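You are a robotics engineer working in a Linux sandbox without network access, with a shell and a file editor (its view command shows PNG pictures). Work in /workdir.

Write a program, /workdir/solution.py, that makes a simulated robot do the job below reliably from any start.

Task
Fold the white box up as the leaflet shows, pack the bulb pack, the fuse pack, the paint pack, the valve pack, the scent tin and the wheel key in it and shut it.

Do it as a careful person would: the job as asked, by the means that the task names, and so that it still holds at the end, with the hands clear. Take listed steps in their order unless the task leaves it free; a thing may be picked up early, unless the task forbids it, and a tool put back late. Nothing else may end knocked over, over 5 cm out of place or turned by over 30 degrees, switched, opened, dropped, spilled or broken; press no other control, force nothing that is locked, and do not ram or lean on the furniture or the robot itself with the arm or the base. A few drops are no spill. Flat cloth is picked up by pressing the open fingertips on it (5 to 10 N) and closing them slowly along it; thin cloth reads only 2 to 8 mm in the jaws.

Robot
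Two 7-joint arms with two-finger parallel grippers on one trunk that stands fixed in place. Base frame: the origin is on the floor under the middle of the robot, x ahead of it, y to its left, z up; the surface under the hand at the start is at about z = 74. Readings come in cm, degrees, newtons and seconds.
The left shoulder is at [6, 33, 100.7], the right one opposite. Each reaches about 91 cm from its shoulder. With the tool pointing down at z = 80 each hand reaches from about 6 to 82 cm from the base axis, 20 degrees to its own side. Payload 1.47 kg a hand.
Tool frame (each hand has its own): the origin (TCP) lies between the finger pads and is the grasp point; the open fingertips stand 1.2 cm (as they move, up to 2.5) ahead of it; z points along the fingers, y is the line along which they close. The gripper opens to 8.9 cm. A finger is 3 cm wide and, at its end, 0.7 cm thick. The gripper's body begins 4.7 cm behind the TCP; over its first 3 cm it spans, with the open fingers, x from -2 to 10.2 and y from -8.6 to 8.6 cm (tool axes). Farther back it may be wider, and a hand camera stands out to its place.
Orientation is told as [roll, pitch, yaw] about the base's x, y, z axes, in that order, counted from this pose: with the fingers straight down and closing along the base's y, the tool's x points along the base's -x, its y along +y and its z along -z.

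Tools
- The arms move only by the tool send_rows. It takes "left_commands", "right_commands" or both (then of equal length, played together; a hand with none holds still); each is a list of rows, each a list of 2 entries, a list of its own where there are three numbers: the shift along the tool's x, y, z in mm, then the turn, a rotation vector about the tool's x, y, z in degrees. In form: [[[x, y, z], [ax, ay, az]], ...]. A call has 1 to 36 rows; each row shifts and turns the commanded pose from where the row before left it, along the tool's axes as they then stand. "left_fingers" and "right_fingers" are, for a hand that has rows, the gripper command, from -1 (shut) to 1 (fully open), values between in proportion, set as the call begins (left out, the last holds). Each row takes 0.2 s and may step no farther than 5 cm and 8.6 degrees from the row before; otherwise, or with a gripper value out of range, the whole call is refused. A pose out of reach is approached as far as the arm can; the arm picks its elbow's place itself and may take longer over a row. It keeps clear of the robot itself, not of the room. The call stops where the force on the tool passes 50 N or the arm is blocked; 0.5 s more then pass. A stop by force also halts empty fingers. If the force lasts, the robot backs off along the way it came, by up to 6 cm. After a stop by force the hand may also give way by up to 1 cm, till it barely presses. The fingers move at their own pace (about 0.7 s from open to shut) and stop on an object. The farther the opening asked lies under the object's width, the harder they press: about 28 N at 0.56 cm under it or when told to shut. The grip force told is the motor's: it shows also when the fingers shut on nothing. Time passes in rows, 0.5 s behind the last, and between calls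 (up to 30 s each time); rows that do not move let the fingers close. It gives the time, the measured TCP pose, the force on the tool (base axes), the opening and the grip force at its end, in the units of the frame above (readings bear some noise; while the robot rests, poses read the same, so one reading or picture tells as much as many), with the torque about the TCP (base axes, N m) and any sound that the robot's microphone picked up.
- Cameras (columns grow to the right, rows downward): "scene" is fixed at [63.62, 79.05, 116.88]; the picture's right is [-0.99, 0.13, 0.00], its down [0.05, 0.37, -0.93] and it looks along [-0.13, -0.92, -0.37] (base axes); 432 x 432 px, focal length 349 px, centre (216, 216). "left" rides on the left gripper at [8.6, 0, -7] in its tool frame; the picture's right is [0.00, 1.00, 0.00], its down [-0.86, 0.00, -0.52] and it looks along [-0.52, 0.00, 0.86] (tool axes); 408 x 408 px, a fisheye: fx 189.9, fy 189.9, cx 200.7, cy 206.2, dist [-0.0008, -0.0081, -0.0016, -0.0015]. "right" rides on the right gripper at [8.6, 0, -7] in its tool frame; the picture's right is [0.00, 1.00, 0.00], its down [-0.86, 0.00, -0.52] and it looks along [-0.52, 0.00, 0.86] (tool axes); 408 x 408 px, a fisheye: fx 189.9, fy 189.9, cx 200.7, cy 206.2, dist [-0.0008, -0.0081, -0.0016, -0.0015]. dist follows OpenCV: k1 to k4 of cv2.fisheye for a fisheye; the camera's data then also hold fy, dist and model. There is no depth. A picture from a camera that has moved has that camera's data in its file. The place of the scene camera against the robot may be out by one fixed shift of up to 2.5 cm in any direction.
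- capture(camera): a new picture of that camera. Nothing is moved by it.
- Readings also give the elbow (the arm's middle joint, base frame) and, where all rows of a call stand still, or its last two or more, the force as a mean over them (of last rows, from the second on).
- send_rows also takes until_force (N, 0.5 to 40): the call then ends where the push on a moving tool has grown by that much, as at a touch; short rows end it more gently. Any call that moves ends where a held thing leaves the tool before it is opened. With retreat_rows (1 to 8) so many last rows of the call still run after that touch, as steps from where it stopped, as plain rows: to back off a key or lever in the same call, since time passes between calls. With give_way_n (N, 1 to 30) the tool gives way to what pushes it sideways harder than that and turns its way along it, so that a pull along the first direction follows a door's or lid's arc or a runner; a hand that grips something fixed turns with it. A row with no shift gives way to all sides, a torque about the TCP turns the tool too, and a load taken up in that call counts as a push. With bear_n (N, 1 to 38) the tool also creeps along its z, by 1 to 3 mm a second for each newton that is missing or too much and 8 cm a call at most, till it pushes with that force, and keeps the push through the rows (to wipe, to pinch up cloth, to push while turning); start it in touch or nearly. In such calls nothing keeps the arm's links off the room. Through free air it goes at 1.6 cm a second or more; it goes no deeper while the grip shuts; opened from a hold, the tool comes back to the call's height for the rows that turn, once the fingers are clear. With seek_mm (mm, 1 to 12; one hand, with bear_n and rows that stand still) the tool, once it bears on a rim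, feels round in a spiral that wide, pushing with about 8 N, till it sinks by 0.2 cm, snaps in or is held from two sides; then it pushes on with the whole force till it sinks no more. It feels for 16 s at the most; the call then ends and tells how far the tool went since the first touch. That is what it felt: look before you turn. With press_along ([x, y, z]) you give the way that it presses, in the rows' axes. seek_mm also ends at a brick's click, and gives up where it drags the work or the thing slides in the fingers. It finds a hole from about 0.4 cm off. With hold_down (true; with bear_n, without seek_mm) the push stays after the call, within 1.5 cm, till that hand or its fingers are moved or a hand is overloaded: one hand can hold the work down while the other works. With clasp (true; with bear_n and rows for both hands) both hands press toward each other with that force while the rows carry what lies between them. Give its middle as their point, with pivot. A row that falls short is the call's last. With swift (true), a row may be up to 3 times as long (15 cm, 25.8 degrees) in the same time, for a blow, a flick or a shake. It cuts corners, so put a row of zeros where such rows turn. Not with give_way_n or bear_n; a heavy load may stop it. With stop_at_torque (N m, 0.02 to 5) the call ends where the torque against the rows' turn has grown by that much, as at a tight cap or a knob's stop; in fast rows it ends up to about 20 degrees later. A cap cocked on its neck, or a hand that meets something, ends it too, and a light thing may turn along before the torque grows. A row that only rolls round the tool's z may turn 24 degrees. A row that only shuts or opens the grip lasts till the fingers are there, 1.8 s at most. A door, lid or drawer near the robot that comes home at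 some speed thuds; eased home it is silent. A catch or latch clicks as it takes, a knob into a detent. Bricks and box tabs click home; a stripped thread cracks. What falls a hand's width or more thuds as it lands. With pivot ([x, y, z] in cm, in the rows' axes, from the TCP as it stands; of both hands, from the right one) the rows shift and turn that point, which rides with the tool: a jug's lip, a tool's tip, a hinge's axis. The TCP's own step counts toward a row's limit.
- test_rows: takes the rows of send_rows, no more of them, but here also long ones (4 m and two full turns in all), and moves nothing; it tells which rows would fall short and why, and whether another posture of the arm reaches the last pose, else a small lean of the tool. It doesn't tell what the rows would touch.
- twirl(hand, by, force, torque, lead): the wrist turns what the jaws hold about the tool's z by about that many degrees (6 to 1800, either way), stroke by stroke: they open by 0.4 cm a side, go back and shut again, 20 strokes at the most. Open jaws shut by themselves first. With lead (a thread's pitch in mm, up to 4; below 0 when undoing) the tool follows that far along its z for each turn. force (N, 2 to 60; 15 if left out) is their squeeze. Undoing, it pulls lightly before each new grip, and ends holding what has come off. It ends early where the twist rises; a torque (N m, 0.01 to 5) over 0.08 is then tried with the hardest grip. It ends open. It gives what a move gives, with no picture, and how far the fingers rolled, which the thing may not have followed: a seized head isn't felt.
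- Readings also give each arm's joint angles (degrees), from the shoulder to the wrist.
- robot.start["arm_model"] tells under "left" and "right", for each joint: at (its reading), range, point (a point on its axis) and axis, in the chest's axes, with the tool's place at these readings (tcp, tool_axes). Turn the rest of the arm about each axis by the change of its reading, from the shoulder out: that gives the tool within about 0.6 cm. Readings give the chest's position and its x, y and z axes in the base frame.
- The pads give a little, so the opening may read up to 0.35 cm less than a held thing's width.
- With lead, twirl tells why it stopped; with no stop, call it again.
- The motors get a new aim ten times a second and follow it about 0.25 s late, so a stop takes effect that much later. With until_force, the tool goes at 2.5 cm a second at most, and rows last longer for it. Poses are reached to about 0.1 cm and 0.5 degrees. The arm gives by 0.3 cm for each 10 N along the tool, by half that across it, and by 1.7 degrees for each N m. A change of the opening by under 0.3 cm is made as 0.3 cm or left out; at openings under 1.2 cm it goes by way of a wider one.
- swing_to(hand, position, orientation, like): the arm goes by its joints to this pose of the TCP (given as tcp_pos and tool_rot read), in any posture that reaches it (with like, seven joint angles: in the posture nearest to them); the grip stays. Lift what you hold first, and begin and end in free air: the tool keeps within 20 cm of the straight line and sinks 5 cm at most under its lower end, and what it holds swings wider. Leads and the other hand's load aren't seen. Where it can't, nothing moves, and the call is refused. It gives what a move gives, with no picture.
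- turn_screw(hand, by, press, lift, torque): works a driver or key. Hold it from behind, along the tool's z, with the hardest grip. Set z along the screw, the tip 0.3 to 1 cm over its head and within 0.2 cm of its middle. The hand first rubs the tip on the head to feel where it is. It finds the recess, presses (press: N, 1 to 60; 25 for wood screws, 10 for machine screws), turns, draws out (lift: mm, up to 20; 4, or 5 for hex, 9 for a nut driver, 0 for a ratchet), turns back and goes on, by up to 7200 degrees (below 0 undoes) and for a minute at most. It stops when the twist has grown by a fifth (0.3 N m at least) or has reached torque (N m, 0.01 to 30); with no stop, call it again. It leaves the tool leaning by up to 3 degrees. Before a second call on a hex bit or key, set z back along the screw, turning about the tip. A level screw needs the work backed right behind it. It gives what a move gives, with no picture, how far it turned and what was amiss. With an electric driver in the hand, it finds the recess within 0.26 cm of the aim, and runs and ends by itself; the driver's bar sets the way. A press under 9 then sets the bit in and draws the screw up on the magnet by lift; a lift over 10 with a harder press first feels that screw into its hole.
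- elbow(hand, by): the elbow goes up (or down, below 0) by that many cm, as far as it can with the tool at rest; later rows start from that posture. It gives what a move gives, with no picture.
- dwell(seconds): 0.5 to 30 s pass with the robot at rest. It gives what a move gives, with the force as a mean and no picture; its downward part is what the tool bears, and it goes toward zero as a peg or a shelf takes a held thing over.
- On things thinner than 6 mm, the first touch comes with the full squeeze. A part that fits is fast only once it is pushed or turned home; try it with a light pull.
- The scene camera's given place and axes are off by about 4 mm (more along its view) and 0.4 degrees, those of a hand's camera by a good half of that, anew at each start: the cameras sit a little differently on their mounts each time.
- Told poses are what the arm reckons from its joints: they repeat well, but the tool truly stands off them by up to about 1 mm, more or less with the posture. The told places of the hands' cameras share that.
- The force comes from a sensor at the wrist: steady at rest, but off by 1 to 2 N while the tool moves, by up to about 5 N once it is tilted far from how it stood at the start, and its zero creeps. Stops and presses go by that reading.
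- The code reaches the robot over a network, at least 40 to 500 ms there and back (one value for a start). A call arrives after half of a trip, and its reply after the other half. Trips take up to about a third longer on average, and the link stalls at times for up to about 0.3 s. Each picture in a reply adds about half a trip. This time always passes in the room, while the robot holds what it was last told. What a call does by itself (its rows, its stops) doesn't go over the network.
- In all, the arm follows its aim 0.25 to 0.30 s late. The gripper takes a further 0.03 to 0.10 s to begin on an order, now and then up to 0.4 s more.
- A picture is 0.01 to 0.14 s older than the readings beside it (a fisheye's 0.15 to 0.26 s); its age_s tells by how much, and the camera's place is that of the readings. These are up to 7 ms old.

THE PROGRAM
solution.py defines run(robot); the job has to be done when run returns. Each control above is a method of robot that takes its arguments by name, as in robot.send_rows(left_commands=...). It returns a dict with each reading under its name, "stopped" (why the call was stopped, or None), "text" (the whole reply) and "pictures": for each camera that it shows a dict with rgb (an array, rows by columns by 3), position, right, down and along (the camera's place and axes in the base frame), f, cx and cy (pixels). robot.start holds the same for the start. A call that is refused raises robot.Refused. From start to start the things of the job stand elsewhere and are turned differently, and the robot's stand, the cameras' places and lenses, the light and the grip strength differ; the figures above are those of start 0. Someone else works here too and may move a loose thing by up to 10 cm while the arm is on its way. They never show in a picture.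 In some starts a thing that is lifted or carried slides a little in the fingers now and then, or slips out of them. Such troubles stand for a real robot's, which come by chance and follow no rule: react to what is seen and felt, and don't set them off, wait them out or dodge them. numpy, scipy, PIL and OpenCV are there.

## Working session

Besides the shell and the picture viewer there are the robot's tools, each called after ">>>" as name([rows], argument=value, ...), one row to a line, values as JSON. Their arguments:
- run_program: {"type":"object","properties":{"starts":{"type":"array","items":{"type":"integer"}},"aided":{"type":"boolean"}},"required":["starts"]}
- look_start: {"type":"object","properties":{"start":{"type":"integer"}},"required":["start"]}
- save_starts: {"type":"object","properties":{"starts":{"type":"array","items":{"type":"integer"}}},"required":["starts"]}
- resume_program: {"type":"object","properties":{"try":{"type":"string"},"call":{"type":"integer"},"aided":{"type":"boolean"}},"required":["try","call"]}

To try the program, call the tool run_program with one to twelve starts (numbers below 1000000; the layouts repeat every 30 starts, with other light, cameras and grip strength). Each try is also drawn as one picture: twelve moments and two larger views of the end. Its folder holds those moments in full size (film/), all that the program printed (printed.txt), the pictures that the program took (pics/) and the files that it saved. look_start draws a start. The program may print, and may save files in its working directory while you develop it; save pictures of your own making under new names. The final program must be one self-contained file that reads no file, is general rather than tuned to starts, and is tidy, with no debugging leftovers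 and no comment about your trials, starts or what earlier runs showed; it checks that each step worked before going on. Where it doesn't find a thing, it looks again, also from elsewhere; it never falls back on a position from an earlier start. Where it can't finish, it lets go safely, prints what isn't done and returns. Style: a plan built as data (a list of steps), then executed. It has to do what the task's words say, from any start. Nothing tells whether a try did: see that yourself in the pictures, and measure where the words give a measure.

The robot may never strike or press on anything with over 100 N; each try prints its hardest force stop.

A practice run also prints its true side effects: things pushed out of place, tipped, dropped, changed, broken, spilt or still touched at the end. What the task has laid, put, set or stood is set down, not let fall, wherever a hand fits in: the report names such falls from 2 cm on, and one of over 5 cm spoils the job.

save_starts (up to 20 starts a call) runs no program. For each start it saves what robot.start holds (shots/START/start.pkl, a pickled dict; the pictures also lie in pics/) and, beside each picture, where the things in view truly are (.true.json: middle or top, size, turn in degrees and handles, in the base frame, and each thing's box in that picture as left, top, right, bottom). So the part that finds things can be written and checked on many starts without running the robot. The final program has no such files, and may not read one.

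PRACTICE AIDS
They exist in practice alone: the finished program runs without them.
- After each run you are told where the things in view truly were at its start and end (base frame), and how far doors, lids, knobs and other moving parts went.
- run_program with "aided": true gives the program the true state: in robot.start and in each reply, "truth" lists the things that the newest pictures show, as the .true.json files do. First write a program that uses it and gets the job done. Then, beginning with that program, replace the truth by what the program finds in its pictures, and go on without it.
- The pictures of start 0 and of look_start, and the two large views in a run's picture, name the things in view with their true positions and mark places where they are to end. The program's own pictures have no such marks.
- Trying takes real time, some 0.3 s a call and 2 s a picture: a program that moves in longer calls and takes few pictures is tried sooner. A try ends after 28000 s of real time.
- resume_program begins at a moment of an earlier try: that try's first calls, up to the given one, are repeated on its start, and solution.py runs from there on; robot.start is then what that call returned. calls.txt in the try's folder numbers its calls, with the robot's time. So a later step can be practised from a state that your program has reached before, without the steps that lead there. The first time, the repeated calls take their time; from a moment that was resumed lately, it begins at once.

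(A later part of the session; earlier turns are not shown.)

```bash
cd /workdir; cat src/g_fold.py
```

```text
# ---------------------------------------------------------------- folding
# Points and tool orientations are in box axes. "Near" panels hang over the table's edge.

SLIP, FLEX = 0.13, 0.55                        # what the fingertips lose of a slide: a share, and a length


def work_place(job):
    """Where the blank is folded: one side over the table's edge, with room for a finger before the robot's stand."""
    box = job.box
    return Box(max(job.edge + 6, 37.4), -9 * box.side, 90 * box.side, box.folds)


def approach(job, hand, pose, **options):
    job.rig.go(hand, *job.rig.over(hand, pose, job.clear_height()), **options)


def hold(job, hand, a, v, rot, newtons, z=CARD):
    """Pin the card down with the shut fingertips."""
    rig, box, spot = job.rig, job.box, lowest_spot(rot)
    approach(job, hand, box.at((a, v, max(6.5, z + 2)), rot, spot), gap=0, still=1)
    zero = rig.force(hand)
    rig.go(hand, box.at((a, v, z - 0.7), rot, spot), touch=4)
    if not -0.6 < box.spot_of(rig.pose(hand), spot)[2] - z < 1.2:
        raise Trouble('the fingers did not land on the card')
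    rig.bear(hand, newtons, zero)
    confirm(job, hand)


def align(job, attempt):
    """Slide the blank under two fingertips till one side hangs over the table's edge."""
    rig, box, goal = job.rig, job.box, work_place(job)
    spots = {box.fore: (0, -3.5, 0), box.rear: (0, 25, 0)}
    travel = {hand: norm(goal.world(spot) - box.world(spot)) + 0.3 for hand, spot in spots.items()}
    for hand, spot in spots.items():           # the finger that the blank turns about presses less
        hold(job, hand, *spot[:2], tool(), 5 + 11 * travel[hand] / max(travel.values()))
    shift, swivel = goal.centre - box.centre, wrap(goal.lid - box.lid)
    shares = np.linspace(0, 1 + SLIP, 3 + int(norm(shift) + abs(swivel) / 2.5))[1:]
    ways = {hand: [] for hand in spots}
    for hand, share in product(spots, shares):
        (point, rot), turned = rig.aim[hand], spin(Z * swivel * share)
        slide = box.centre + shift * share + turned @ (point - box.centre) - point
        ways[hand].append((point + slide * (1 + FLEX / (norm(slide) + 0.15)), turned @ rot))
    job.box = box.moved(*shift[:2], swivel)
    rig.move(ways, still=2)
    rig.lift_off(*spots)


def aligned(job, attempt):
    off = job.box.world([(0, -15, 0), (0, 0, 0), (0, 31, 0)]) - work_place(job).centre
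    return np.abs(off[:, 0]).max() < 0.65 + 0.1 * min(attempt, 4) and abs(off[1, 1]) < 2


def start_far_panel(job, attempt, name, clamp, lifter, v, width, reach, top):
    """Clamp a far panel and tip the rest of the blank up from its near edge, which opens the crease."""
    rig, box = job.rig, job.box
    clamp, lifter = getattr(box, clamp), getattr(box, lifter)
    rot, hinge = tool(0, 180, 30), PANELS[name].hinge[0]

    def at(a, z):
        return box.at((a, v[1], z), rot, CAMERA_EDGE)

    def carrying(angle):
        return at(hinge - (hinge + reach) * cos(angle) + 1.25, HALF + (hinge + reach) * sin(angle) - 2.17)

    approach(job, lifter, box.at((-reach - 3, v[1], 14), tool(), TIP), gap=0)
    hold(job, clamp, hinge + width - 1.7, v[0], tool(), 18)
    way_in = [at(-reach - 3, 10), at(-reach - 2.6, 3), at(-reach + 0.6, -2.6)]
    rig.go(lifter, *way_in, carrying(-1), step=2)
    rig.go(lifter, *map(carrying, np.linspace(2, top, 12)), step=2, still=20)
    rig.go(lifter, *map(carrying, np.linspace(top - 4, -1, 11)), *way_in[::-1], step=3)
    rig.go(clamp, raised(rig.pose(clamp), 0.1), raised(rig.pose(clamp), 1.6), step=0.3)
    job.box = box.moved(folds={name: 0.4 * top})
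    job.marks.add(name + ' started')


def swing(hinge, out, width, angle, inset, slope):
    """Where the fingertip is when a finger of this slope carries a panel's edge an inset from its tip."""
    def way(t):
        return out * cos(t) + Z * sin(t)

    return vec(*hinge, HALF) + width * way(angle) + HALF * way(angle - 90) - inset * way(max(angle, slope))


def overfold(job, hand, rot, spot, path, start, top, limit, seconds):
    """Carry a panel along a path of angles far past square, hold it there and let it spring back."""
    rig, box = job.rig, job.box
    zero, angle = rig.force(hand), 125
    rig.go(hand, *(box.at(path(t), rot, spot) for t in np.linspace(start, angle, 21)))
    while angle < top + 15 and norm(rig.force(hand) - zero) < limit:
        tip = box.spot_of(rig.pose(hand), spot)
        reached = min(range(90, 180), key=lambda t: norm(path(t) - tip))
        if reached >= top - 2:
            break
        angle += min(8, top - reached + 1)
        rig.go(hand, box.at(path(angle), rot, spot))
    rig.wait(seconds)
    rig.go(hand, *(box.at(path(t), rot, spot) for t in np.linspace(angle - 10, 55, 8)),
           box.at(path(35) + Z * 9, rot, spot))


def fold_far_panel(job, attempt, name, holder, pin, v, width, top, limit, seconds):
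    """Push a started far panel up by its edge and over."""
    rig, box = job.rig, job.box
    holder, hand = (box.rear, box.fore) if holder == 'rear' else (box.fore, box.rear)
    hinge, rot = PANELS[name].hinge[0], tool(0, -90 if hand == box.fore else 90, 10)

    def path(angle):
        return swing((hinge, v), X, width, angle, 1.25, 90) - X * 0.45 * np.clip((70 - angle) / 40, 0, 1)

    approach(job, hand, box.at((hinge + width + 1.2, v, 12), rot, BACK_EDGE), gap=0)
    hold(job, holder, *pin)
    job.marks.discard(name + ' started')
    rig.go(hand, *(box.at((hinge + width + a, v, 0.4), rot, BACK_EDGE) for a in (1.2, -0.55)))
    overfold(job, hand, rot, BACK_EDGE, path, 20, top + 4 * attempt, limit, min(30, seconds + 8 * attempt))
    rig.lift_off(holder)


def fold_near_panel(job, attempt, name, pin, v, width, top, limit, seconds):
    """Lift an overhanging panel from below and push it over."""
    rig, box = job.rig, job.box
    hinge, rot = PANELS[name].hinge[0], tool(0, 180, 30)

    def path(angle):
        return swing((hinge, v), -X, width, angle, np.interp(angle, (20, 50), (1.9, 1.25)), 60)

    approach(job, box.rear, box.at((hinge - width - 2.2, v, 10), rot, CAMERA_EDGE), gap=0)
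    hold(job, box.fore, *pin)
    rig.go(box.rear, *(box.at((hinge - width - a, v, z), rot, CAMERA_EDGE) for a, z in ((2.2, 3), (0, -2))))
    overfold(job, box.rear, rot, CAMERA_EDGE, path, -5, top + 4 * attempt, limit, min(30, seconds + 8 * attempt))
    rig.lift_off(box.fore)


def fold_ears(job, attempt, which, least, top, seconds):
    """Sweep the ears at the front or the back into the box."""
    rig, box = job.rig, job.box
    way = 1 if which == 'back' else -1
    hand, holder = (box.rear, box.fore)[::way]
    rot = tool(0, 90 * way, 12)
    hold(job, holder, 0, -2 * way, tool(0, -90 * way, 20), 25)
    for end, sign in ENDS.items():
        if box.folds[f'{end} {which} ear'] >= least:
            continue

        def behind(angle, rise=0):
            along, back = vec(-sign * sin(angle), way * cos(angle), 0), vec(sign * cos(angle), way * sin(angle), 0)
            point = vec(sign * 10.45, way * EAR, 2 + rise) + 3.6 * along + back * (np.abs(back) @ (1.48, 0.7, 0) + HALF)
            return box.at(point - X * sign * np.interp(angle, (0, 40, 90, 130), (0, 0.6, 0.6, 0)), rot, TIP)

        approach(job, hand, behind(-40, 7), gap=0)
        rig.go(hand, behind(-40), *map(behind, np.linspace(-30, top, 18)))
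        rig.wait(seconds * 3 ** min(attempt, 1))
        rig.go(hand, *map(behind, np.linspace(top - 15, 0.4 * top, 6)), behind(0.4 * top, 8))
    rig.lift_off(holder)


def lift_by_corner(job, pin, rot, spot, hinge, width, inset, top, middle, seconds):
    """Lift a front panel by its overhanging corner, slide along it toward the middle and push it over."""
    rig, box, hand = job.rig, job.box, job.box.fore
    slope = np.degrees(np.arcsin(-rot[2, 2]))

    def carrying(angle, a):
        point = swing((a, hinge), -Y, width, angle, np.interp(angle, (20, 55), (inset + 0.4, inset)), slope)
        return box.at(point, rot, spot)

    approach(job, hand, box.at((-9.4, -22, 12), rot, TIP), gap=0)
    hold(job, box.rear, *pin)
    rig.go(hand, box.at((-9.4, -21.2, 8), rot, spot), box.at((-9.4, -19.8, -1.8), rot, spot))
    rig.go(hand, *(carrying(t, np.interp(t, (42, 77), (-9.4, middle))) for t in np.linspace(-6, top, 24)), step=1.5)
    rig.wait(seconds)
    rig.go(hand, *(carrying(t, middle) for t in np.linspace(top - 10, 45, 6)),
           box.at((middle, hinge - width - 3, 8), rot, spot))
    rig.lift_off(box.rear)


def crease_wall_top(job, attempt):
    lift_by_corner(job, (1, -10.8, tool(0, 90, 45), 30), tool(0, -90, 35), REAR_FACE,
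                   hinge=-13.1, width=5.05, inset=1.2, top=112 + 10 * attempt, middle=-6, seconds=8)


def raise_front_wall(job, attempt):
    """The finger's edge does this, since the raised inner wall would catch on the links behind its face."""
    lift_by_corner(job, (-1, 2, tool(-20, 90, 35), 30), tool(90, -90, 40), CAMERA_EDGE,
                   hinge=FRONT, width=4.95, inset=1.4, top=88, middle=-1, seconds=5 + 8 * attempt)


# The open jaws roll the front wall over: the inner fingertip's v and z, and the outer one's z.
ROLL = ((-4.9, 7.4, 3.8), (-4.35, 6.15, 3.7), (-4.3, 5.1, 3.5), (-4.4, 4.15, 3.2), (-4.7, 3.35, 3.0),
        (-5.05, 2.5, 2.5), (-5.3, 1.55, 1.55), (-5.8, 1.1, 1.1))


def roll_front_wall(job, attempt):
    """Roll the inner wall down over the ears between the jaws."""
    rig, box, hand = job.rig, job.box, job.box.fore

    def jaws(inner, outer):
        span = vec(*inner) - vec(*outer)
        gap = norm(span)
        return box.at((3, *outer), tool(0, -90, bearing(span)), (0, gap / 2, tip_ahead(gap))), gap

    pose, gap = jaws((-12.6, 7.4), (-16, 3.8))
    approach(job, hand, pose, gap=gap)
    hold(job, box.rear, -1, 2, tool(-20, 90, 35), 30)
    zero = rig.force(hand)
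    for v, z, outer in ROLL:
        pose, gap = jaws((v, z), (-8.45, outer))
        if not rig.go(hand, pose, gap=gap, step=1, angle=4, still=1):
            rig.go(hand, pose, step=1, angle=4, still=1)
        if (rig.force(hand) - zero)[2] > 22:
            raise Trouble('the front wall jams')
    rig.lift_off(box.rear, by=3)
    pinch_front_wall(job)


def pinch_front_wall(job):
    """Shut the jaws on the double wall, rocking it outward so that its tabs don't stick on the base."""
    rig, box, hand = job.rig, job.box, job.box.fore
    rig.go(hand, raised(rig.pose(hand), 0.1), gap=0, still=8)
    upright = rig.aim[hand]
    for lean in (6, 9, 12, 12, 15, 15):
        if rig.gap(hand) < 1.05:
            break
        spot = (0, rig.gap(hand) / 2, REACH)
        rig.go(hand, box.at(box.spot_of(upright, spot), tool(0, -90, lean), spot), angle=3, still=3)
        rig.go(hand, upright, angle=3, still=2)
    rig.go(hand, gap=5, still=4)
    rig.lift_off(hand, box.rear, by=7)


def lock_front_wall(job, attempt):
    """Press the double wall down till its tabs click into the base."""
    rig, box, hand = job.rig, job.box, job.box.fore

    def on_top(z):
        return box.at((1, -7.9 + 0.15 * (5.3 - z), z), tool(), TIP)

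    approach(job, hand, on_top(6.5), gap=0, still=2)
    zero = rig.force(hand)
    for z in np.arange(5.3, 2.8, -0.3):
        rig.go(hand, on_top(z), step=0.3, still=1)
        if (rig.force(hand) - zero)[2] > 30:
            confirm(job, hand)
            job.marks.add('locked')
            break
    rig.lift_off(hand)


def fold_flap(job, attempt):
    """Crease the flap only part way: its spring against the front wall is what keeps the lid shut."""
    rig, box, hand, rot = job.rig, job.box, job.box.rear, tool(0, 90, 35)
    top, rim = 112 + 12 * attempt, FLAP + TUCK

    def at(a, v, z):
        return box.at((a, v, z), rot, FORE_FACE)

    def carrying(angle, a):
        return at(*swing((a, FLAP), Y, TUCK, angle, np.interp(angle, (20, 55), (1.6, 1.1)), 55))

    approach(job, hand, at(-8.4, rim + 3, 10), gap=0)
    hold(job, box.fore, 0.5, 21, tool(0, -80, 25), 28)
    rig.go(hand, at(-8.4, rim + 1.6, -1.8))
    rig.go(hand, *(carrying(t, -8.4) for t in np.linspace(-6, 66, 12)), step=1.5, still=8)
    rig.go(hand, carrying(45, -8.4), carrying(20, -8.4), at(-8.4, rim + 1.5, 1), at(0.5, rim + 1.5, 1),
           at(0.5, rim + 1, 0.4))
    rig.go(hand, *(carrying(t, 0.5) for t in np.linspace(24, top, 20)), step=1.5)
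    rig.wait(2)
    rig.go(hand, *(carrying(t, 0.5) for t in np.linspace(top - 12, 45, 6)), at(0, FLAP + 6, 8))
    rig.lift_off(box.fore)


def start_back_wall(job, attempt):
    """Lift the lid by its overhanging edge, so that a finger can get under it afterwards."""
    rig, box, hand, rot = job.rig, job.box, job.box.rear, tool(0, 180, 38)
    top, radius = 54 + 5 * attempt, 7.0

    def at(a, v, z):
        return box.at((a, v, z), rot, CAMERA_EDGE)

    def carrying(angle):
        edge = swing((-9.85, BACK), Y, radius, angle, 0, 0)
        return at(*(edge + Y * 0.6 * sin(angle) + 2.2 * rot[:, 2]))

    approach(job, hand, at(-15, 22, 12), gap=0)
    hold(job, box.fore, -1, 3, tool(0, -90, 25), 28)
    rig.go(hand, at(-13, BACK + radius, 4), at(-11.5, BACK + radius, -2.4), carrying(-4))
    rig.go(hand, *map(carrying, np.linspace(0, top, 18)), step=1)
    rig.wait(5)
    rig.go(hand, *map(carrying, np.linspace(top - 8, 15, 5)), at(-14, BACK + radius, 2), at(-17, 20, 18))
    rig.lift_off(box.fore)


def under_lid(box, angle, rot, spot, inset):
    """The pose in which a finger carries the flat back wall and lid at this angle."""
    return box.at(swing((0, BACK), Y, FLAP - BACK, angle, inset, np.degrees(np.arcsin(-rot[2, 2]))), rot, spot)


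def raise_back_wall(job, attempt):
    rig, box, hand, rot = job.rig, job.box, job.box.rear, tool(0, 90, 58)
    start = np.clip(box.folds['back wall'] - 8, 10, 30)
    under_finger = KINDS['fuse pack'].size[2] if 'fuse pack' in job.packed else 0

    def carrying(angle):
        return under_lid(box, angle, rot, FORE_FACE, 2.5)

    approach(job, hand, box.at((0, 34, 8), rot, FORE_FACE), gap=0)
    hold(job, box.fore, -1, 3.5, tool(0, -90, 25), 28, z=CARD + under_finger)
    rig.go(hand, carrying(start))
    rig.go(hand, *map(carrying, np.linspace(start, 96, 24)), step=1.5)
    rig.wait(10)
    rig.go(hand, *map(carrying, np.linspace(88, 32, 7)), box.at((0, 32, 14), rot, FORE_FACE))
    rig.lift_off(box.fore)


def pull_onto_table(job, attempt):
    """Take the box by its front wall and slide it wholly onto the table."""
    rig, box, hand = job.rig, job.box, job.box.fore
    goal = work_place(job).moved(dx=5.5)
    approach(job, hand, box.at((0, -EAR, 9), tool(), TIP), gap=3)
    if not rig.go(hand, box.at((0, -EAR, 3), tool(), TIP), touch=5):
        raise Trouble('the fingers did not pass the front wall')
    rig.go(hand, gap=0.5, still=5)
    job.box = goal
    rig.go(hand, goal.at((0, -EAR, 3), tool(), TIP), step=1, angle=3)
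    rig.go(hand, gap=3, still=3)
    rig.lift_off(hand)


def on_the_table(job, attempt):
    goal = work_place(job).moved(dx=5.5)
    return norm(job.box.centre - goal.centre) < 1.5 and abs(wrap(job.box.lid - goal.lid)) < 5


def on_lid(rise, distance, above=HALF):
    """A point on the lid's outer face while the back wall stands and the lid is open by this angle."""
    return vec(0, BACK - distance * cos(rise) + above * sin(rise), 4.96 + distance * sin(rise) + above * cos(rise))


def shut_lid(job, attempt):
    """One finger brings the lid down while the other backs the back wall; the other hand tucks the flap in."""
    rig, box = job.rig, job.box
    rear, fore, gap = box.rear, box.fore, 6.8
    inner, outer = (0, gap / 2, tip_ahead(gap)), (0, gap / 2 + 0.52, tip_ahead(gap))

    def raising(angle):
        return under_lid(box, angle, tool(0, 90, 50), outer, np.interp(angle, (60, 90), (2.5, 5)))

    def tipping(rise):
        distance, lean = (np.interp(rise, (45, 90), span) for span in ((7.5, 10.3), (40, 50)))
        return box.at(on_lid(rise, distance), tool(0, 90, lean), outer if rise > lean else inner)

    def closing(rise, back=8.36):
        point = on_lid(rise, 6)
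        return box.at(point, tool(0, 90, np.degrees(np.arccos(min(1, (back - point[1]) / gap)))), inner)

    def tucking(angle):
        point = on_lid(20, FLAP - LID, 0) + vec(0, -TUCK * cos(angle - 20) - HALF, -TUCK * sin(angle - 20) - 1)
        return box.at(point, tool(-90), BACK_EDGE)

    start = box.folds['back wall'] - 9
    approach(job, rear, box.at((0, 32, 16), tool(0, 90, 50), outer), gap=gap)
    rig.go(rear, raising(start))
    hold(job, fore, 0, -7.85, tool(0, -90, 48), 15, z=5.1)
    rig.go(rear, *map(raising, np.linspace(start + 6, 90, 10)), step=2)
    rig.go(rear, *map(tipping, np.linspace(85, 40, 12)), step=1.2)
    rig.go(rear, *map(closing, np.linspace(35, 20, 5)), step=1, angle=4, still=2)
    point, rot = rig.pose(fore)
    out = -box.axes[:, 1]
    rig.go(fore, (point + Z * 0.1, rot), (point + Z * 0.5, rot), step=0.2)
    rig.go(fore, (point + Z * 0.8 + out * 3, rot), (point + Z * 3 + out * 8, rot),
           box.at((0, -14, 9), tool(-90), BACK_EDGE), tucking(box.folds['flap'] - 12))
    rig.go(fore, *map(tucking, np.linspace(box.folds['flap'], 102, 6)), step=0.4, still=2)
    rig.go(rear, *map(closing, (17, 14, 12, 9)), step=0.3, angle=2, still=2)
    point, rot = rig.pose(fore)
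    rig.go(fore, (point + out * 4, rot), (point + Z * 6 + out * 8, rot))
    zero = rig.force(rear)
    for rise in (4, 0, -3, -5, -7):
        rig.go(rear, closing(rise, 8.5), step=0.4, angle=2, still=1)
        if (rig.force(rear) - zero)[2] > 12:
            break
    rig.wait(5)
    rig.lift_off(rear)
```

```bash
cd /workdir; cat src/c_vision.py; cat dev_tail.py; ls runs | tail -12
```

```text
# ---------------------------------------------------------------- pictures

WOOD = vec(144, 112, 75)
GLARE = 0.3                                    # pixels by which white card looks larger than it is
CELL = 0.5                                     # the map of the table top
MAP_X, MAP_Y = np.arange(20, 110, CELL), np.arange(-80, 80, CELL)
MAP = np.stack([*np.meshgrid(MAP_X, MAP_Y, indexing='ij'), np.full((len(MAP_X), len(MAP_Y)), TABLE)], -1)


def cells(points):
    """Map column and row of points, as OpenCV draws them."""
    return np.stack([points[..., 1] - MAP_Y[0], points[..., 0] - MAP_X[0]], -1) / CELL


def pick(image, uv, order=1):
    return map_coordinates(image, [uv[..., 1], uv[..., 0]], order=order, mode='constant')


class Shot:
    """A picture from a hand's camera, with what is needed to measure in it."""

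    def __init__(self, hand, picture, gap, mount):
        self.hand = hand
        self.told = vec(*picture['position']), np.array([picture[k] for k in ('right', 'down', 'along')], float)
        self.focal = vec(picture['f'], picture.get('fy', picture['f']))
        self.middle = vec(picture['cx'], picture['cy']) - 0.5
        self.lens = np.r_[np.asarray(picture.get('dist', np.zeros(4)), float)[::-1], 1.0]
        self.remount(mount)
        self.rgb = cv2.GaussianBlur(np.asarray(picture['rgb'], np.float32), (0, 0), 0.6)
        red, green, blue = np.moveaxis(self.rgb, -1, 0)
        self.light = np.log(green + 20)
        self.warmth = (red - blue) / (red + blue + 20)
        rows, columns = np.indices(red.shape)
        off = (np.stack([columns, rows], -1) - self.middle) / self.focal * 190
        fingers = np.abs(np.abs(off[..., 0]) - 8.4 * gap) < 22 + 1.5 * gap + np.clip(off[..., 1] - 50, 0, 50) * 1.7
        hand_itself = (off[..., 1] > 100) | (fingers & (off[..., 1] > 12))
        self.usable = ((np.hypot(off[..., 0], off[..., 1]) < 196) & ~hand_itself).astype(np.float32)
        warm = (self.usable > 0) & (self.warmth > 0.17) & (self.warmth < 0.45) & (red > 1.1 * green)
        tone = np.log(self.rgb + 8)
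        tone -= np.median(tone[warm], 0) if warm.sum() > 3000 else np.log(WOOD + 8)
        self.bright = tone[..., 1]             # brightness, redness and blueness beside the wood's
        self.red, self.blue = tone[..., 0] - self.bright, tone[..., 2] - self.bright
        self.wood = (np.abs(self.blue + 0.02) < 0.2) & (np.abs(self.red + 0.55 * self.blue) < 0.12)

    def remount(self, mount):
        """Correct the told place of the camera by a shift and a turn in its own axes."""
        self.eye, self.axes = self.told[0] + mount[:3] @ self.told[1], spin(mount[3:]) @ self.told[1]

    def project(self, points):
        q = (points - self.eye) @ self.axes.T
        r = np.hypot(q[..., 0], q[..., 1]) + 1e-9
        angle = np.minimum(np.arctan2(r, q[..., 2]), 1.4)
        return self.middle + self.focal * q[..., :2] * (angle * np.polyval(self.lens, angle ** 2) / r)[..., None]

    def on_plane(self, uv, z):
        flat = (np.asarray(uv, float) - self.middle) / self.focal
        angle = radius = np.minimum(np.linalg.norm(flat, axis=-1, keepdims=True), 1.2)
        for _ in range(4):
            angle = radius / np.polyval(self.lens, angle ** 2)
        ray = np.concatenate([unit(flat) * np.sin(angle), np.cos(angle)], -1) @ self.axes
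        return self.eye + ray * (z - self.eye[2]) / np.minimum(ray[..., 2:], -1e-3)

    def from_above(self):
        """Maps of the table's plane: where it shows bare wood, and where something white."""
        uv = self.project(MAP)
        seen = pick(self.usable, uv, 0) > 0
        wood, blue, bright = (pick(np.float32(image), uv) for image in (self.wood, self.blue, self.bright))
        return seen & (wood > 0.5), seen & (blue > 0.22) & (blue < 0.55) & (bright > 0.1)

    def edge_strength(self, uv, normal, offsets, faint=0.15):
        """How much each place along the normals looks like an edge of card, from 0 to 1; a faint step gives half."""
        places = uv[:, None] + normal[:, None] * offsets[:, None]
        step = normal[:, None] * 0.9
        light, warmth = (pick(image, places + step) - pick(image, places - step)
                         for image in (self.light, self.warmth))
        raw = np.maximum(0.6 * np.abs(light) + 1.5 * np.where((warmth > 0) | (light > 0), warmth, 0), 0)
        return raw / (raw + faint)


# ---------------------------------------------------------------- finding the box

def outline_in(shot, box):
    """The outline points that a picture shows: their numbers, which face is seen, pixels and normals."""
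    rots, shifts = box.frames()
    rot = rots[OWNER]
    point, along, outward = (np.einsum('nij,nj->ni', rot, v) for v in (POINT, ALONG, OUTWARD))
    point += shifts[OWNER]
    face = np.sign(np.sum((shot.eye - point) * rot[:, :, 2], 1))
    point += HALF * face[:, None] * rot[:, :, 2]
    uv = shot.project(point)
    folded = vec(*(box.folds[n] for n in NAMES))[CREASE] > 40
    shown = (pick(shot.usable, uv, 0) > 0) & ((CREASE < 0) | (folded & (face < 0)))
    for i, panel in enumerate(PANELS.values()):
        start, eye = (point - shifts[i]) @ rots[i], (shot.eye - shifts[i]) @ rots[i]
        share = (HALF - start[:, 2]) / (eye[2] - start[:, 2] + 1e-9)
        crossing = (start + share[:, None] * (eye - start))[:, :2]
        corners = cv2.convexHull(np.float32(panel.outline))[:, 0]
        sides = np.roll(corners, -1, 0) - corners
        inside = np.all((crossing[:, None] - corners) * unit(sides[:, ::-1] * (-1, 1)) @ vec(1, 1) > -0.1, 1)
        shown &= ~(inside & (share > 0.005) & (share < 1) & (OWNER != i))
    run = shot.project(point + 0.2 * along) - uv
    shown &= np.linalg.norm(run, axis=1) > 0.3
    normal = unit(run[:, ::-1] * (1, -1))
    normal *= np.where(np.sum(normal * (shot.project(point + 0.2 * outward) - uv), 1) < 0, -1, 1)[:, None]
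    return np.flatnonzero(shown), face[shown], uv[shown], normal[shown]


def edge_matches(shot, box, reach):
    """For each outline point in view, the likeliest edge within reach (pixels) and its strength."""
    index, face, uv, normal = outline_in(shot, box)
    offsets = np.linspace(-reach, reach, int(8 * reach) + 1)
    strength = shot.edge_strength(uv, normal, offsets)
    best = np.argmax(strength * (1 - 0.25 * (offsets / reach) ** 2), 1)
    return index, face, uv + normal * (offsets[best, None] - GLARE), normal, strength[np.arange(len(best)), best]


def agreement(shots, box, reach=1.5):
    """The share of the outline in view that has an edge under it."""
    strength = np.concatenate([edge_matches(shot, box, reach)[4] for shot in shots])
    return float(np.sum(strength > 0.45) / (len(strength) + 10))


def fit_box(shots, box, free=(), mounts=None, reaches=(6, 3, 2)):
    """Lay the outline on the pictures' edges. Named folds and the cameras' mounts may be fitted too."""
    hands = sorted(mounts or ())
    slack = np.r_[[10, 10, 30], np.full(len(free), 8.0), np.tile([0.2] * 3 + [0.25] * 3, len(hands))]

    def trial(change):
        for shot in shots if hands else ():
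            shot.remount(mounts[shot.hand] + change[3 + len(free):].reshape(-1, 6)[hands.index(shot.hand)])
        return box.moved(*change[:3], {n: box.folds[n] + d for n, d in zip(free, change[3:])})

    def misfit(change, matches):
        rots, shifts = trial(change).frames()
        parts = []
        for shot, (index, face, target, normal, strength) in zip(shots, matches):
            point = np.einsum('nij,nj->ni', rots[OWNER[index]], POINT[index] + np.outer(face, Z) * HALF)
            error = np.sum((shot.project(point + shifts[OWNER[index]]) - target) * normal, 1)
            parts.append(np.sign(error) * np.sqrt(np.log1p(error ** 2)) * np.clip(3 * strength - 1, 0, 1))
        return np.concatenate(parts + [change / slack])

    change = np.zeros(len(slack))
    for reach in reaches:
        matches = [edge_matches(shot, trial(change), reach) for shot in shots]
        change = least_squares(misfit, change, args=(matches,), x_scale=slack, max_nfev=15).x
    box = trial(change)
    for hand, delta in zip(hands, change[3 + len(free):].reshape(-1, 6)):
        mounts[hand] = mounts[hand] + delta
    return box


def read_folds(shots, box, names, steepest=STEEPEST):
    """The box with one fold, or two in a row, set to the angles that fit the pictures best."""
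    def score(angles, blur):
        trial, total = box.moved(folds=dict(zip(names, angles))), 0.0
        for shot in shots:
            index, _, uv, normal = outline_in(shot, trial)
            strength = shot.edge_strength(uv, normal, np.arange(-blur, blur + 0.1, 0.6), 0.07).max(1)
            total += np.sum(strength[CREASE[index] != NAMES.index(names[0])] - 0.45)
        return total

    step, blur = (2.0, 0.6) if len(names) == 1 else (6.0, 1.8)
    best = max(product(*(np.arange(0, steepest, step) for _ in names)), key=lambda t: score(t, blur))
    best = max(product(*(t + np.arange(-4, 5) for t in best)), key=lambda t: score(t, 0.6))
    return box.moved(folds=dict(zip(names, best)))


def search_box(shot, box, turns, edge):
    """Find the box anywhere on the table by its white shape, trying it turned by each of the angles."""
    bare, white = shot.from_above()
    pad = 70
    evidence = np.pad((np.float32(white) - np.float32(bare)) * (MAP[..., 0] > edge), pad)
    found = []
    for angle in turns:
        trial, shape = box.moved(dturn=angle), np.zeros((2 * pad + 1, 2 * pad + 1), np.uint8)
        for corners in trial.corners():
            rise = np.minimum((corners[:, 2:] - TABLE) / (shot.eye[2] - TABLE), 0.6)
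            shadow = shot.eye + (corners - shot.eye) / (1 - rise)
            cv2.fillPoly(shape, [np.int32(np.round(cells(shadow) - cells(box.centre) + pad))], 1)
        template = 2 * np.float32(shape) - cv2.dilate(shape, np.ones((11, 11), np.uint8))
        _, best, _, (column, row) = cv2.minMaxLoc(cv2.matchTemplate(evidence, template, cv2.TM_CCORR))
        found.append((best, angle, MAP[row, column] - box.centre))
    _, angle, shift = max(found, key=lambda f: f[0])
    return box.moved(shift[0], shift[1], angle)


def table_edge(shots):
    """The x of the table's near edge, from pictures taken above the table; None if they don't show it."""
    xs, starts = np.arange(20, 60, 0.1), []
    for shot in shots:
        uv = shot.project(np.stack(np.broadcast_arrays(xs, shot.eye[1] + np.arange(-24, 25)[:, None], TABLE), -1))
        seen, wood = (np.uint8(pick(np.float32(image), uv) > 0.5) for image in (shot.usable, shot.wood))
        wood = cv2.morphologyEx(wood & seen, cv2.MORPH_OPEN, np.ones((1, 21), np.uint8))
        starts += [xs[i] for row, i in enumerate(np.argmax(wood, 1)) if i > 10 and seen[row, i - 10]]
    agreeing = [x for x in starts if sum(abs(x - other) < 0.3 for other in starts) >= 10]
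    return float(np.median([x for x in agreeing if x < min(agreeing) + 1])) if agreeing else None


# ======================= DEV =======================
import pickle, base64, time as _time
np.set_printoptions(precision=2, suppress=True, linewidth=200)
SH = {'base': 'B', 'front wall': 'FW', 'wall top': 'WT', 'inner wall': 'IW', 'back wall': 'BW', 'lid': 'LID', 'flap': 'FL', 'far side': 'fS', 'near side': 'nS', 'far front ear': 'fFE', 'near front ear': 'nFE', 'far back ear': 'fBE', 'near back ear': 'nBE', 'far wing': 'fW', 'near wing': 'nW'}
class Spy:
    def __init__(s, robot):
        s.r, s.n, s.start, s.Refused = robot, 0, robot.start, robot.Refused
        s.T, s.fresh, s.log, s.t, s.looks = {}, {}, [], 0, []
        s.eat(robot.start)
    def eat(s, r):
        for t in r.get('truth', []): s.T[t['name']] = t; s.fresh[t['name']] = s.n
        s.t = r.get('t', s.t)
    def __getattr__(s, name):
        def call(**kw):
            r = getattr(s.r, name)(**kw); s.n += 1; s.eat(r)
            msg = ' / '.join(l for l in r['text'].split('\n') if not l.startswith(('t:', 'left_', 'right_', 'chest', 'stops so far', 'left joints allow', 'right joints allow', 'picture')))
            if name != 'capture':
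                s.log.append(f"{s.n} t={s.t:.0f} " + ' | '.join(f"{h[0]}{'*' if h + '_commands' in kw else ''} p{r[h+'_tcp_pos']} F{r[h+'_contact_force']} g{r[h+'_finger_gap']}/{r[h+'_grip_force']}" for h in SIGN) + ' ' + msg[:250] + ' ## ' + name + ' '.join(f" {h[0]}J{[round(q) for q in r[h + '_joint angles']]} E{[round(q) for q in r[h + '_elbow']]}" for h in SIGN))
                if msg and 'left the tool' not in msg and not ('until_force' in kw and ('as much as was asked' in msg or 'no touch' in msg) and ' / ' not in msg): s.note('  !! %d %s' % (s.n, msg[:200]))
            else: s.log.append(f"{s.n} capture {kw}"); s.caps.append(s.n)
            return r
        return call
    def note(s, text): s.log.append(text); s.notes.append(text)
    notes = []; caps = []
def true_folds(spy, box):
    out = {}
    for n in NAMES[1:]:
        k = n.replace('far', 'right' if box.side > 0 else 'left').replace('near', 'left' if box.side > 0 else 'right').replace('wing', 'lid wing').replace('flap', 'lid flap')
        if 'white box ' + k in spy.T and spy.fresh['white box ' + k] >= spy.caps[-2]: out[n] = spy.T['white box ' + k]['now']
    return out
_last = {}
def changed(n, seen, true):
    old = _last.get(n, (0, 0)); new = (seen, old[1] if true is None else true)
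    if abs(new[0] - old[0]) > 3 or abs(new[1] - old[1]) > 3: _last[n] = new; return True
def report(job, spy):
    b = job.box
    if b is None: return ''
    t = true_folds(spy, b); s = ''
    if 'white box' in spy.T:
        w = spy.T['white box']; e = b.centre[:2] - w['centre'][:2]; s = 'ERR%s %.1f tilt%s ' % (e, wrap(b.lid - 90 - w['yaw']), w['tilt']) if norm(e) > 0.25 or w['tilt'] else ''
    return '(%.1f %.1f %.1f) ' % (b.centre[0] - job.edge, b.centre[1], b.lid) + s + ' '.join(f"{SH[n]}={b.folds[n]:.0f}" + (f"/{t[n]:.0f}" if n in t else '') for n in NAMES[1:] if (b.folds[n] > 3 or abs(t.get(n, 0)) > 3) and changed(n, b.folds[n], t.get(n)))
_look, _play = look, box_views
def box_views(job, *a):
    shots = _play(job, *a); job.last_shots = shots; job.last_caps = job.rig.robot.caps[-2:]; return shots
def run(robot):
    spy = Spy(robot); job = Job(spy); first = 0; states = {}; job.last_shots = []
    if RESUME:
        st = pickle.loads(base64.b64decode(RESUME)); first = st['step']
        job.edge, job.marks, job.rig.mounts, job.bare = st['edge'], st['marks'], st['mounts'], np.unpackbits(st['bare'])[:job.bare.size].reshape(job.bare.shape) > 0
        job.box = Box(*st['box']); job.things = {t[0]: Thing(*t) for t in st['things']}; job.packed = {t if isinstance(t, str) else t[0] for t in st['packed']}
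    else: withdraw(job)
    def wrapped(step, number):
        def act(job, attempt):
            if number not in states and job.box:
                states[number] = dict(step=number, call=spy.n, edge=job.edge, marks=set(job.marks), mounts=dict(job.rig.mounts), bare=np.packbits(job.bare), box=(*job.box.centre[:2], job.box.lid, dict(job.box.folds)), things=[tuple(t) for t in job.things.values()], packed=list(job.packed))
            spy.log.append(f'--- {number} {step.what} #{attempt}')
            try: step.act(job, attempt)
            except Trouble as e: spy.note(f'  TROUBLE at {spy.n}: {e}'); raise
        def observe(job):
            before = job.box; job.last_shots = []
            try: step.observe(job)
            except Trouble as e: spy.note(f'  TROUBLE (look) at {spy.n}: {e}'); raise
            finally:
                if job.last_shots and before: spy.looks.append(dict(step=number, what=step.what, caps=job.last_caps, packed=list(job.packed), call=spy.n, before=(*before.centre[:2], before.lid, dict(before.folds)), after=(*job.box.centre[:2], job.box.lid, dict(job.box.folds)), truth=true_folds(spy, job.box), T=dict(spy.T), mounts=dict(job.rig.mounts), edge=job.edge, hands=[s.hand for s in job.last_shots]))
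                ag = ' ag%.2f ' % agreement(job.last_shots, job.box) if job.last_shots else ' '
                spy.note(f'[{number} c{spy.n} t{spy.t:.0f}] {step.what[:20]}{ag}' + report(job, spy) + ('' if not job.packed else ' in:' + ','.join(n[0] for n in job.packed)))
        return step._replace(act=act, observe=observe, needs=[wrapped(n, number) for n in step.needs])
    result = 'ALL DONE'
    import builtins; out = builtins.print; globals()['print'] = lambda *a: None
    try:
        for number, step in list(enumerate(PLAN))[first:STOP]:
            if not carry_out(job, wrapped(step, number)): result = f'FAILED at {number} {step.what}'; break
        if STOP is None: withdraw(job)
    except Exception:
        import traceback; result = traceback.format_exc()
    open('notes.txt', 'w').write('\n'.join(spy.notes + [result]) + '\n'); open('log.txt', 'w').write('\n'.join(spy.log) + '\n')
    pickle.dump(dict(states=states, looks=spy.looks), open('dev.pkl', 'wb'))
    out(result, 't=%.0f' % spy.t, 'troubles', sum('TROUBLE' in n for n in spy.notes))
056_start37
056_start38
056_start39
056_start40
056_start44
056_start49
057_start36
058_start36
059_start36
060_start36
061_start36
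062_start36
```

```bash
cd /workdir; cat runs/062_start36/notes.txt | cut -c1-330; cat sm.py | head -30
```

```text
  INJECT drop at [ 7.12 -5.78 10.46]
  TROUBLE at 9: a thing slipped out of the fingers
   bu [ 8.  -2.8  3.4] y-54 t90 seen[ 8.3 -3.5] (6.2, 3.8, 3.4)
[16 c14 t806] pack the bulb pack ag0.63 (11.6 -8.8 89.8) FW=90/89 WT=90/89 IW=90/90 BW=41/41 FL=57/57 fS=90 fFE=90 fBE=84 fW=93 nS=90/89 nFE=90 nBE=84/85 nW=84/89
   bu [ 6.7 -2.4  2.2] y2 t90
[16 c76 t917] pack the bulb pack ag0.66 (10.9 -9.0 89.0) fFE=90/90 in:b
  INJECT drop at [5.72 3.74 9.68]
  TROUBLE at 85: a thing slipped out of the fingers
   bu [ 6.7 -2.4  2.2] y2 t90 | fu [5.8 3.6 1.3] y-88 t0 seen[5.8 3.9] (5.2, 4.0, 2.0)
[17 c90 t951] pack the fuse pack ag0.65 (10.8 -9.0 89.0)  in:b
  TROUBLE at 113: the fuse pack is not in the grip
   bu [ 6.4 -2.6  2.2] y1 t90 | fu [5.5 3.5 1.3] y-88 t0 seen[6.4 4.2] (5.2, 4.0, 2.0)
[17 c119 t1019] pack the fuse pack ag0.64 (7.5 -8.8 89.1) fS=90/89 in:b
[17 c128 t1035] pull the box onto th ag0.65 (11.4 -9.0 90.1)  in:b
   bu [ 6.4 -2.6  2.2] y3 t90 | fu [-0.3  5.6  1.3] y-89 t0
[17 c163 t1106] pack the fuse pack ag0.63 (10.5 -10.3 89.3)  in:f,b
[18 c172 t1121] pull the box onto th ag0.66 (11.6 -8.9 89.9) BW=38 in:f,b
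  TROUBLE at 180: a thing slipped out of the fingers
   bu [ 6.5 -2.6  2.2] y2 t90 | fu [-0.4  5.6  1.3] y-89 t0 | pa [  6.9 -38.1   1.3] y74 t0 seen[  6.9 -38.1] (8.4, 2.7, 2.7)
[18 c194 t1152] pack the paint pack ag0.71 (11.6 -8.9 89.9) fW=93/91 in:f,b
  INJECT drop at [-3.91 -4.28 10.53]
  TROUBLE at 205: a thing slipped out of the fingers
   bu [ 6.4 -2.6  2.2] y2 t90 | fu [-0.4  5.6  1.3] y-89 t0 | pa [-4.  -3.7  3.9] y1 t37 seen[-4.5 -3.4] (8.4, 2.7, 2.7)
[18 c210 t1180] pack the paint pack ag0.68 (11.6 -8.9 89.8)  in:f,b
   bu [ 6.4 -2.6  2.2] y2 t90 | fu [-0.4  5.6  1.3] y-89 t0 | pa [-6.7 -1.5  1.6] y0 t0
[18 c237 t1238] pack the paint pack ag0.66 (11.6 -8.9 89.9)  in:p,f,b
  INJECT drop at [ 4.4  -0.71  9.98]
  TROUBLE at 247: a thing slipped out of the fingers
   bu [ 6.5 -2.6  2.2] y2 t90 | fu [-0.4  5.6  1.3] y-89 t0 | pa [-6.6 -1.5  1.6] y0 t0 | va [-1.2 -0.6  1.4] y0 t180 seen[-1.1 -0.4] (7.0, 3.6, 2.2)
[19 c252 t1270] pack the valve pack ag0.66 (11.6 -8.9 89.9)  in:p,f,b
  TROUBLE at 280: the place for a thing is not free
   bu [ 6.4 -1.8  2.2] y2 t90 | fu [-0.4  6.5  1.3] y89 t0 | pa [-6.7 -0.8  1.6] y0 t0 | va [ 16.1 -21.4   1.1] y-69 t180 seen[ 16.3 -21.3] (7.0, 3.6, 2.2)
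[19 c296 t1358] pack the valve pack ag0.62 (12.0 -6.4 89.6) ERR[ 0.16 -0.76] -0.4 tilt0 BW=33 fBE=78 nBE=75 nW=81/89 in:p,f,b
[19 c305 t1373] pull the box onto th ag0.64 (11.5 -9.0 90.0) FL=46/57 fBE=84 nBE=82/85 in:p,f,b
   bu [ 6.4 -2.7  2.2] y3 t90 | fu [-0.4  5.6  1.3] y89 t0 | pa [-6.7 -1.6  1.6] y0 t0 | va [-0.9 -2.4  1.4] y0 t180
[19 c322 t1407] pack the valve pack ag0.66 (11.5 -9.0 89.9)  in:p,v,f,b
  INJECT drop at [10.04  3.42 10.28]
  TROUBLE at 331: a thing slipped out of the fingers
   bu [ 6.4 -2.8  2.2] y3 t90 | fu [-0.6  5.7  1.3] y88 t0 | pa [-6.7 -1.6  1.6] y0 t0 | va [-0.9 -2.4  1.4] y0 t180 | sc [4.5 3.  2.6] y-36 t154 seen[4.7 3.4] (5.2, 5.2, 2.7)
[20 c336 t1436] pack the scent tin ag0.66 (11.5 -9.0 90.0)  in:p,v,f,b
  TROUBLE at 345: a thing slipped out of the fingers
   bu [ 6.5 -3.   2.2] y2 t90 | fu [-1.2  5.7  1.3] y88 t0 | pa [-6.7 -1.7  1.6] y-0 t0 | va [-0.9 -2.5  1.4] y-0 t180 | sc [4.  5.5 1.6] y-33 t180 seen[4.  5.8] (5.2, 5.2, 2.7)
[20 c350 t1461] pack the scent tin ag0.68 (11.5 -8.9 90.1)  in:p,v,f,b
  TROUBLE at 371: the scent tin is not in the grip
   bu [ 6.4 -3.   2.2] y2 t90 | fu [-1.2  5.7  1.3] y88 t0 | pa [-6.8 -1.5  1.6] y-0 t0 | va [-1.  -2.4  1.4] y-0 t180 | sc [5.6 3.9 1.6] y-33 t180 seen[5.8 4.3] (5.2, 5.2, 2.7)
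[20 c378 t1529] pack the scent tin ag0.69 (11.7 -8.9 90.2) fBE=87 in:p,v,f,b
  TROUBLE at 394: a thing slipped out of the fingers
   bu [ 6.6 -3.1  2.2] y2 t90 | fu [-1.2  5.7  1.3] y88 t0 | pa [-6.7 -1.5  1.6] y-0 t0 | va [-0.9 -2.4  1.4] y-0 t180 | sc [4.1 2.5 1.6] y-31 t180 seen[4.1 2.7] (5.2, 5.2, 2.7)
[20 c399 t1564] pack the scent tin ag0.68 (11.6 -8.9 90.2)  in:p,v,f,b
  TROUBLE at 420: the scent tin is not in the grip
   bu [ 6.4 -2.4  2.2] y2 t90 | fu [-1.3  5.8  1.3] y88 t0 | pa [-6.8 -1.6  1.6] y-1 t0 | va [-1.  -2.3  1.4] y-1 t180 | sc [6.1 3.8 1.6] y-32 t180 seen[6.3 4.2] (5.2, 5.2, 2.7)
[20 c426 t1624] pack the scent tin ag0.67 (11.7 -9.0 89.5)  in:p,v,f,b
  TROUBLE at 447: the scent tin is not in the grip
   bu [ 6.2 -2.4  2.2] y7 t90 | fu [-1.3  6.6  1.3] y88 t0 | pa [-6.7 -0.8  1.6] y0 t0 | va [-1.  -1.6  1.4] y0 t180 | sc [4.4 3.2 1.6] y-32 t180 seen[4.5 3.4] (5.2, 5.2, 2.7)
[20 c453 t1684] pack the scent tin ag0.61 (12.7 -8.5 94.8) ERR[ 0.16 -0.75] -0.2 tilt0 fBE=80 nBE=71/85 in:p,v,f,b
  TROUBLE at 463: the place for a thing is not free
   bu [ 6.1 -2.4  2.2] y7 t90 | fu [-1.3  6.5  1.3] y88 t0 | pa [-6.8 -0.8  1.6] y-0 t0 | va [-1.  -1.6  1.4] y-0 t180 | wh [11.  25.7 24.5] y-6 t25
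[21 c492 t1753] pack the wheel key ag0.64 (12.7 -8.4 95.0) ERR[ 0.18 -0.73] 0.0 tilt0 FL=50/57 nBE=66 in:p,v,f,b
[21 c501 t1768] pull the box onto th ag0.65 (11.5 -8.9 89.9) BW=36/38 FL=46/57 fBE=84 nBE=81/85 in:p,v,f,b
[21 c519 t1787] find the box and the (11.5 -8.9 89.9)  in:p,v,f,b
  TROUBLE at 531: the wheel key is not in the grip
   bu [ 6.2 -3.2  2.2] y7 t90 | fu [-1.3  5.7  1.3] y88 t0 | pa [-6.7 -1.6  1.6] y-1 t0 | va [-1.  -2.3  1.4] y0 t180 | wh [ 3.5 49.5  1.4] y-49 t90 seen[ 3.5 49.4] (2.8, 2.8, 3.6)
[21 c536 t1818] pack the wheel key ag0.68 (11.5 -9.0 89.9)  in:p,v,f,b
  TROUBLE at 543: the wheel key is not in the grip
   bu [ 6.2 -3.2  2.2] y7 t90 | fu [-1.3  5.7  1.3] y88 t0 | pa [-6.7 -1.6  1.6] y-1 t0 | va [-1.  -2.3  1.4] y0 t180 | wh [ 3.1 48.9  1.4] y-48 t90 seen[ 3.2 48.8] (2.8, 2.8, 3.6)
[21 c548 t1843] pack the wheel key ag0.68 (11.5 -9.0 89.9)  in:p,v,f,b
  TROUBLE at 555: the wheel key is not in the grip
   bu [ 6.2 -3.2  2.2] y7 t90 | fu [-1.3  5.7  1.3] y88 t0 | pa [-6.7 -1.5  1.6] y-1 t0 | va [-1.  -2.3  1.4] y0 t180 | wh [ 3.1 48.5  1.4] y-48 t90 seen[ 3.3 48.5] (2.8, 2.8, 3.6)
[21 c569 t1877] pack the wheel key ag0.72 (11.5 -9.0 89.9)  in:p,v,f,b
  TROUBLE at 576: the wheel key is not in the grip
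   bu [ 6.2 -3.2  2.2] y7 t90 | fu [-1.3  5.7  1.3] y88 t0 | pa [-6.7 -1.5  1.6] y-1 t0 | va [-1.  -2.3  1.4] y0 t180 | wh [ 3.3 48.1  1.4] y-47 t90 seen[ 3.4 48.3] (2.8, 2.8, 3.6)
[21 c590 t1910] pack the wheel key ag0.73 (11.5 -9.0 89.9)  in:p,v,f,b
  TROUBLE at 599: the wheel key is not in the grip
   bu [ 6.2 -3.2  2.2] y7 t90 | fu [-1.3  5.7  1.3] y88 t0 | pa [-6.7 -1.5  1.6] y-1 t0 | va [-1.  -2.3  1.4] y0 t180 | wh [ 3.3 48.   1.4] y-46 t90 seen[ 3.4 48.2] (2.8, 2.8, 3.6)
[21 c613 t1945] pack the wheel key ag0.70 (11.5 -9.0 89.9)  in:p,v,f,b
  TROUBLE at 620: the wheel key is not in the grip
   bu [ 6.2 -3.2  2.2] y7 t90 | fu [-1.3  5.7  1.3] y88 t0 | pa [-6.7 -1.5  1.6] y-1 t0 | va [-1.  -2.3  1.4] y0 t180 | wh [ 3.4 47.9  1.4] y-46 t90 seen[ 3.5 48.1] (2.8, 2.8, 3.6)
[21 c634 t1978] pack the wheel key ag0.71 (11.5 -9.0 89.9)  in:p,v,f,b
FAILED at 21 pack the wheel key
"""compact summary of runs: repeated steps, troubles, joint extremes"""
import sys,glob,re,numpy as np
for a in sys.argv[1:]:
  for d in sorted(glob.glob('/workdir/runs/'+a+'*')):
    try: N=open(d+'/notes.txt').read().strip().split('\n')
    except Exception: print(d,'no notes'); continue
    seq=[]
    for l in N:
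        m=re.match(r'\[(\d+) c(\d+) t\d+\] (\w+)',l)
        if m: seq.append(m[1]+{'lay':'a','start':'s'}.get(m[3],''))
        elif 'TROUBLE' in l: seq.append('<'+l.split('at ',1)[1][:60]+'>')
    J=np.array([[int(x) for x in m.split(',')] for m in re.findall(r'J\[([^\]]*)\]',open(d+'/log.txt').read())])
    print(d.split('/')[-1],N[-1][:40],'|',' '.join(seq),'| Jmax',np.abs(J).max(0), 'swings',open(d+'/log.txt').read().count('## swing_to'))
```

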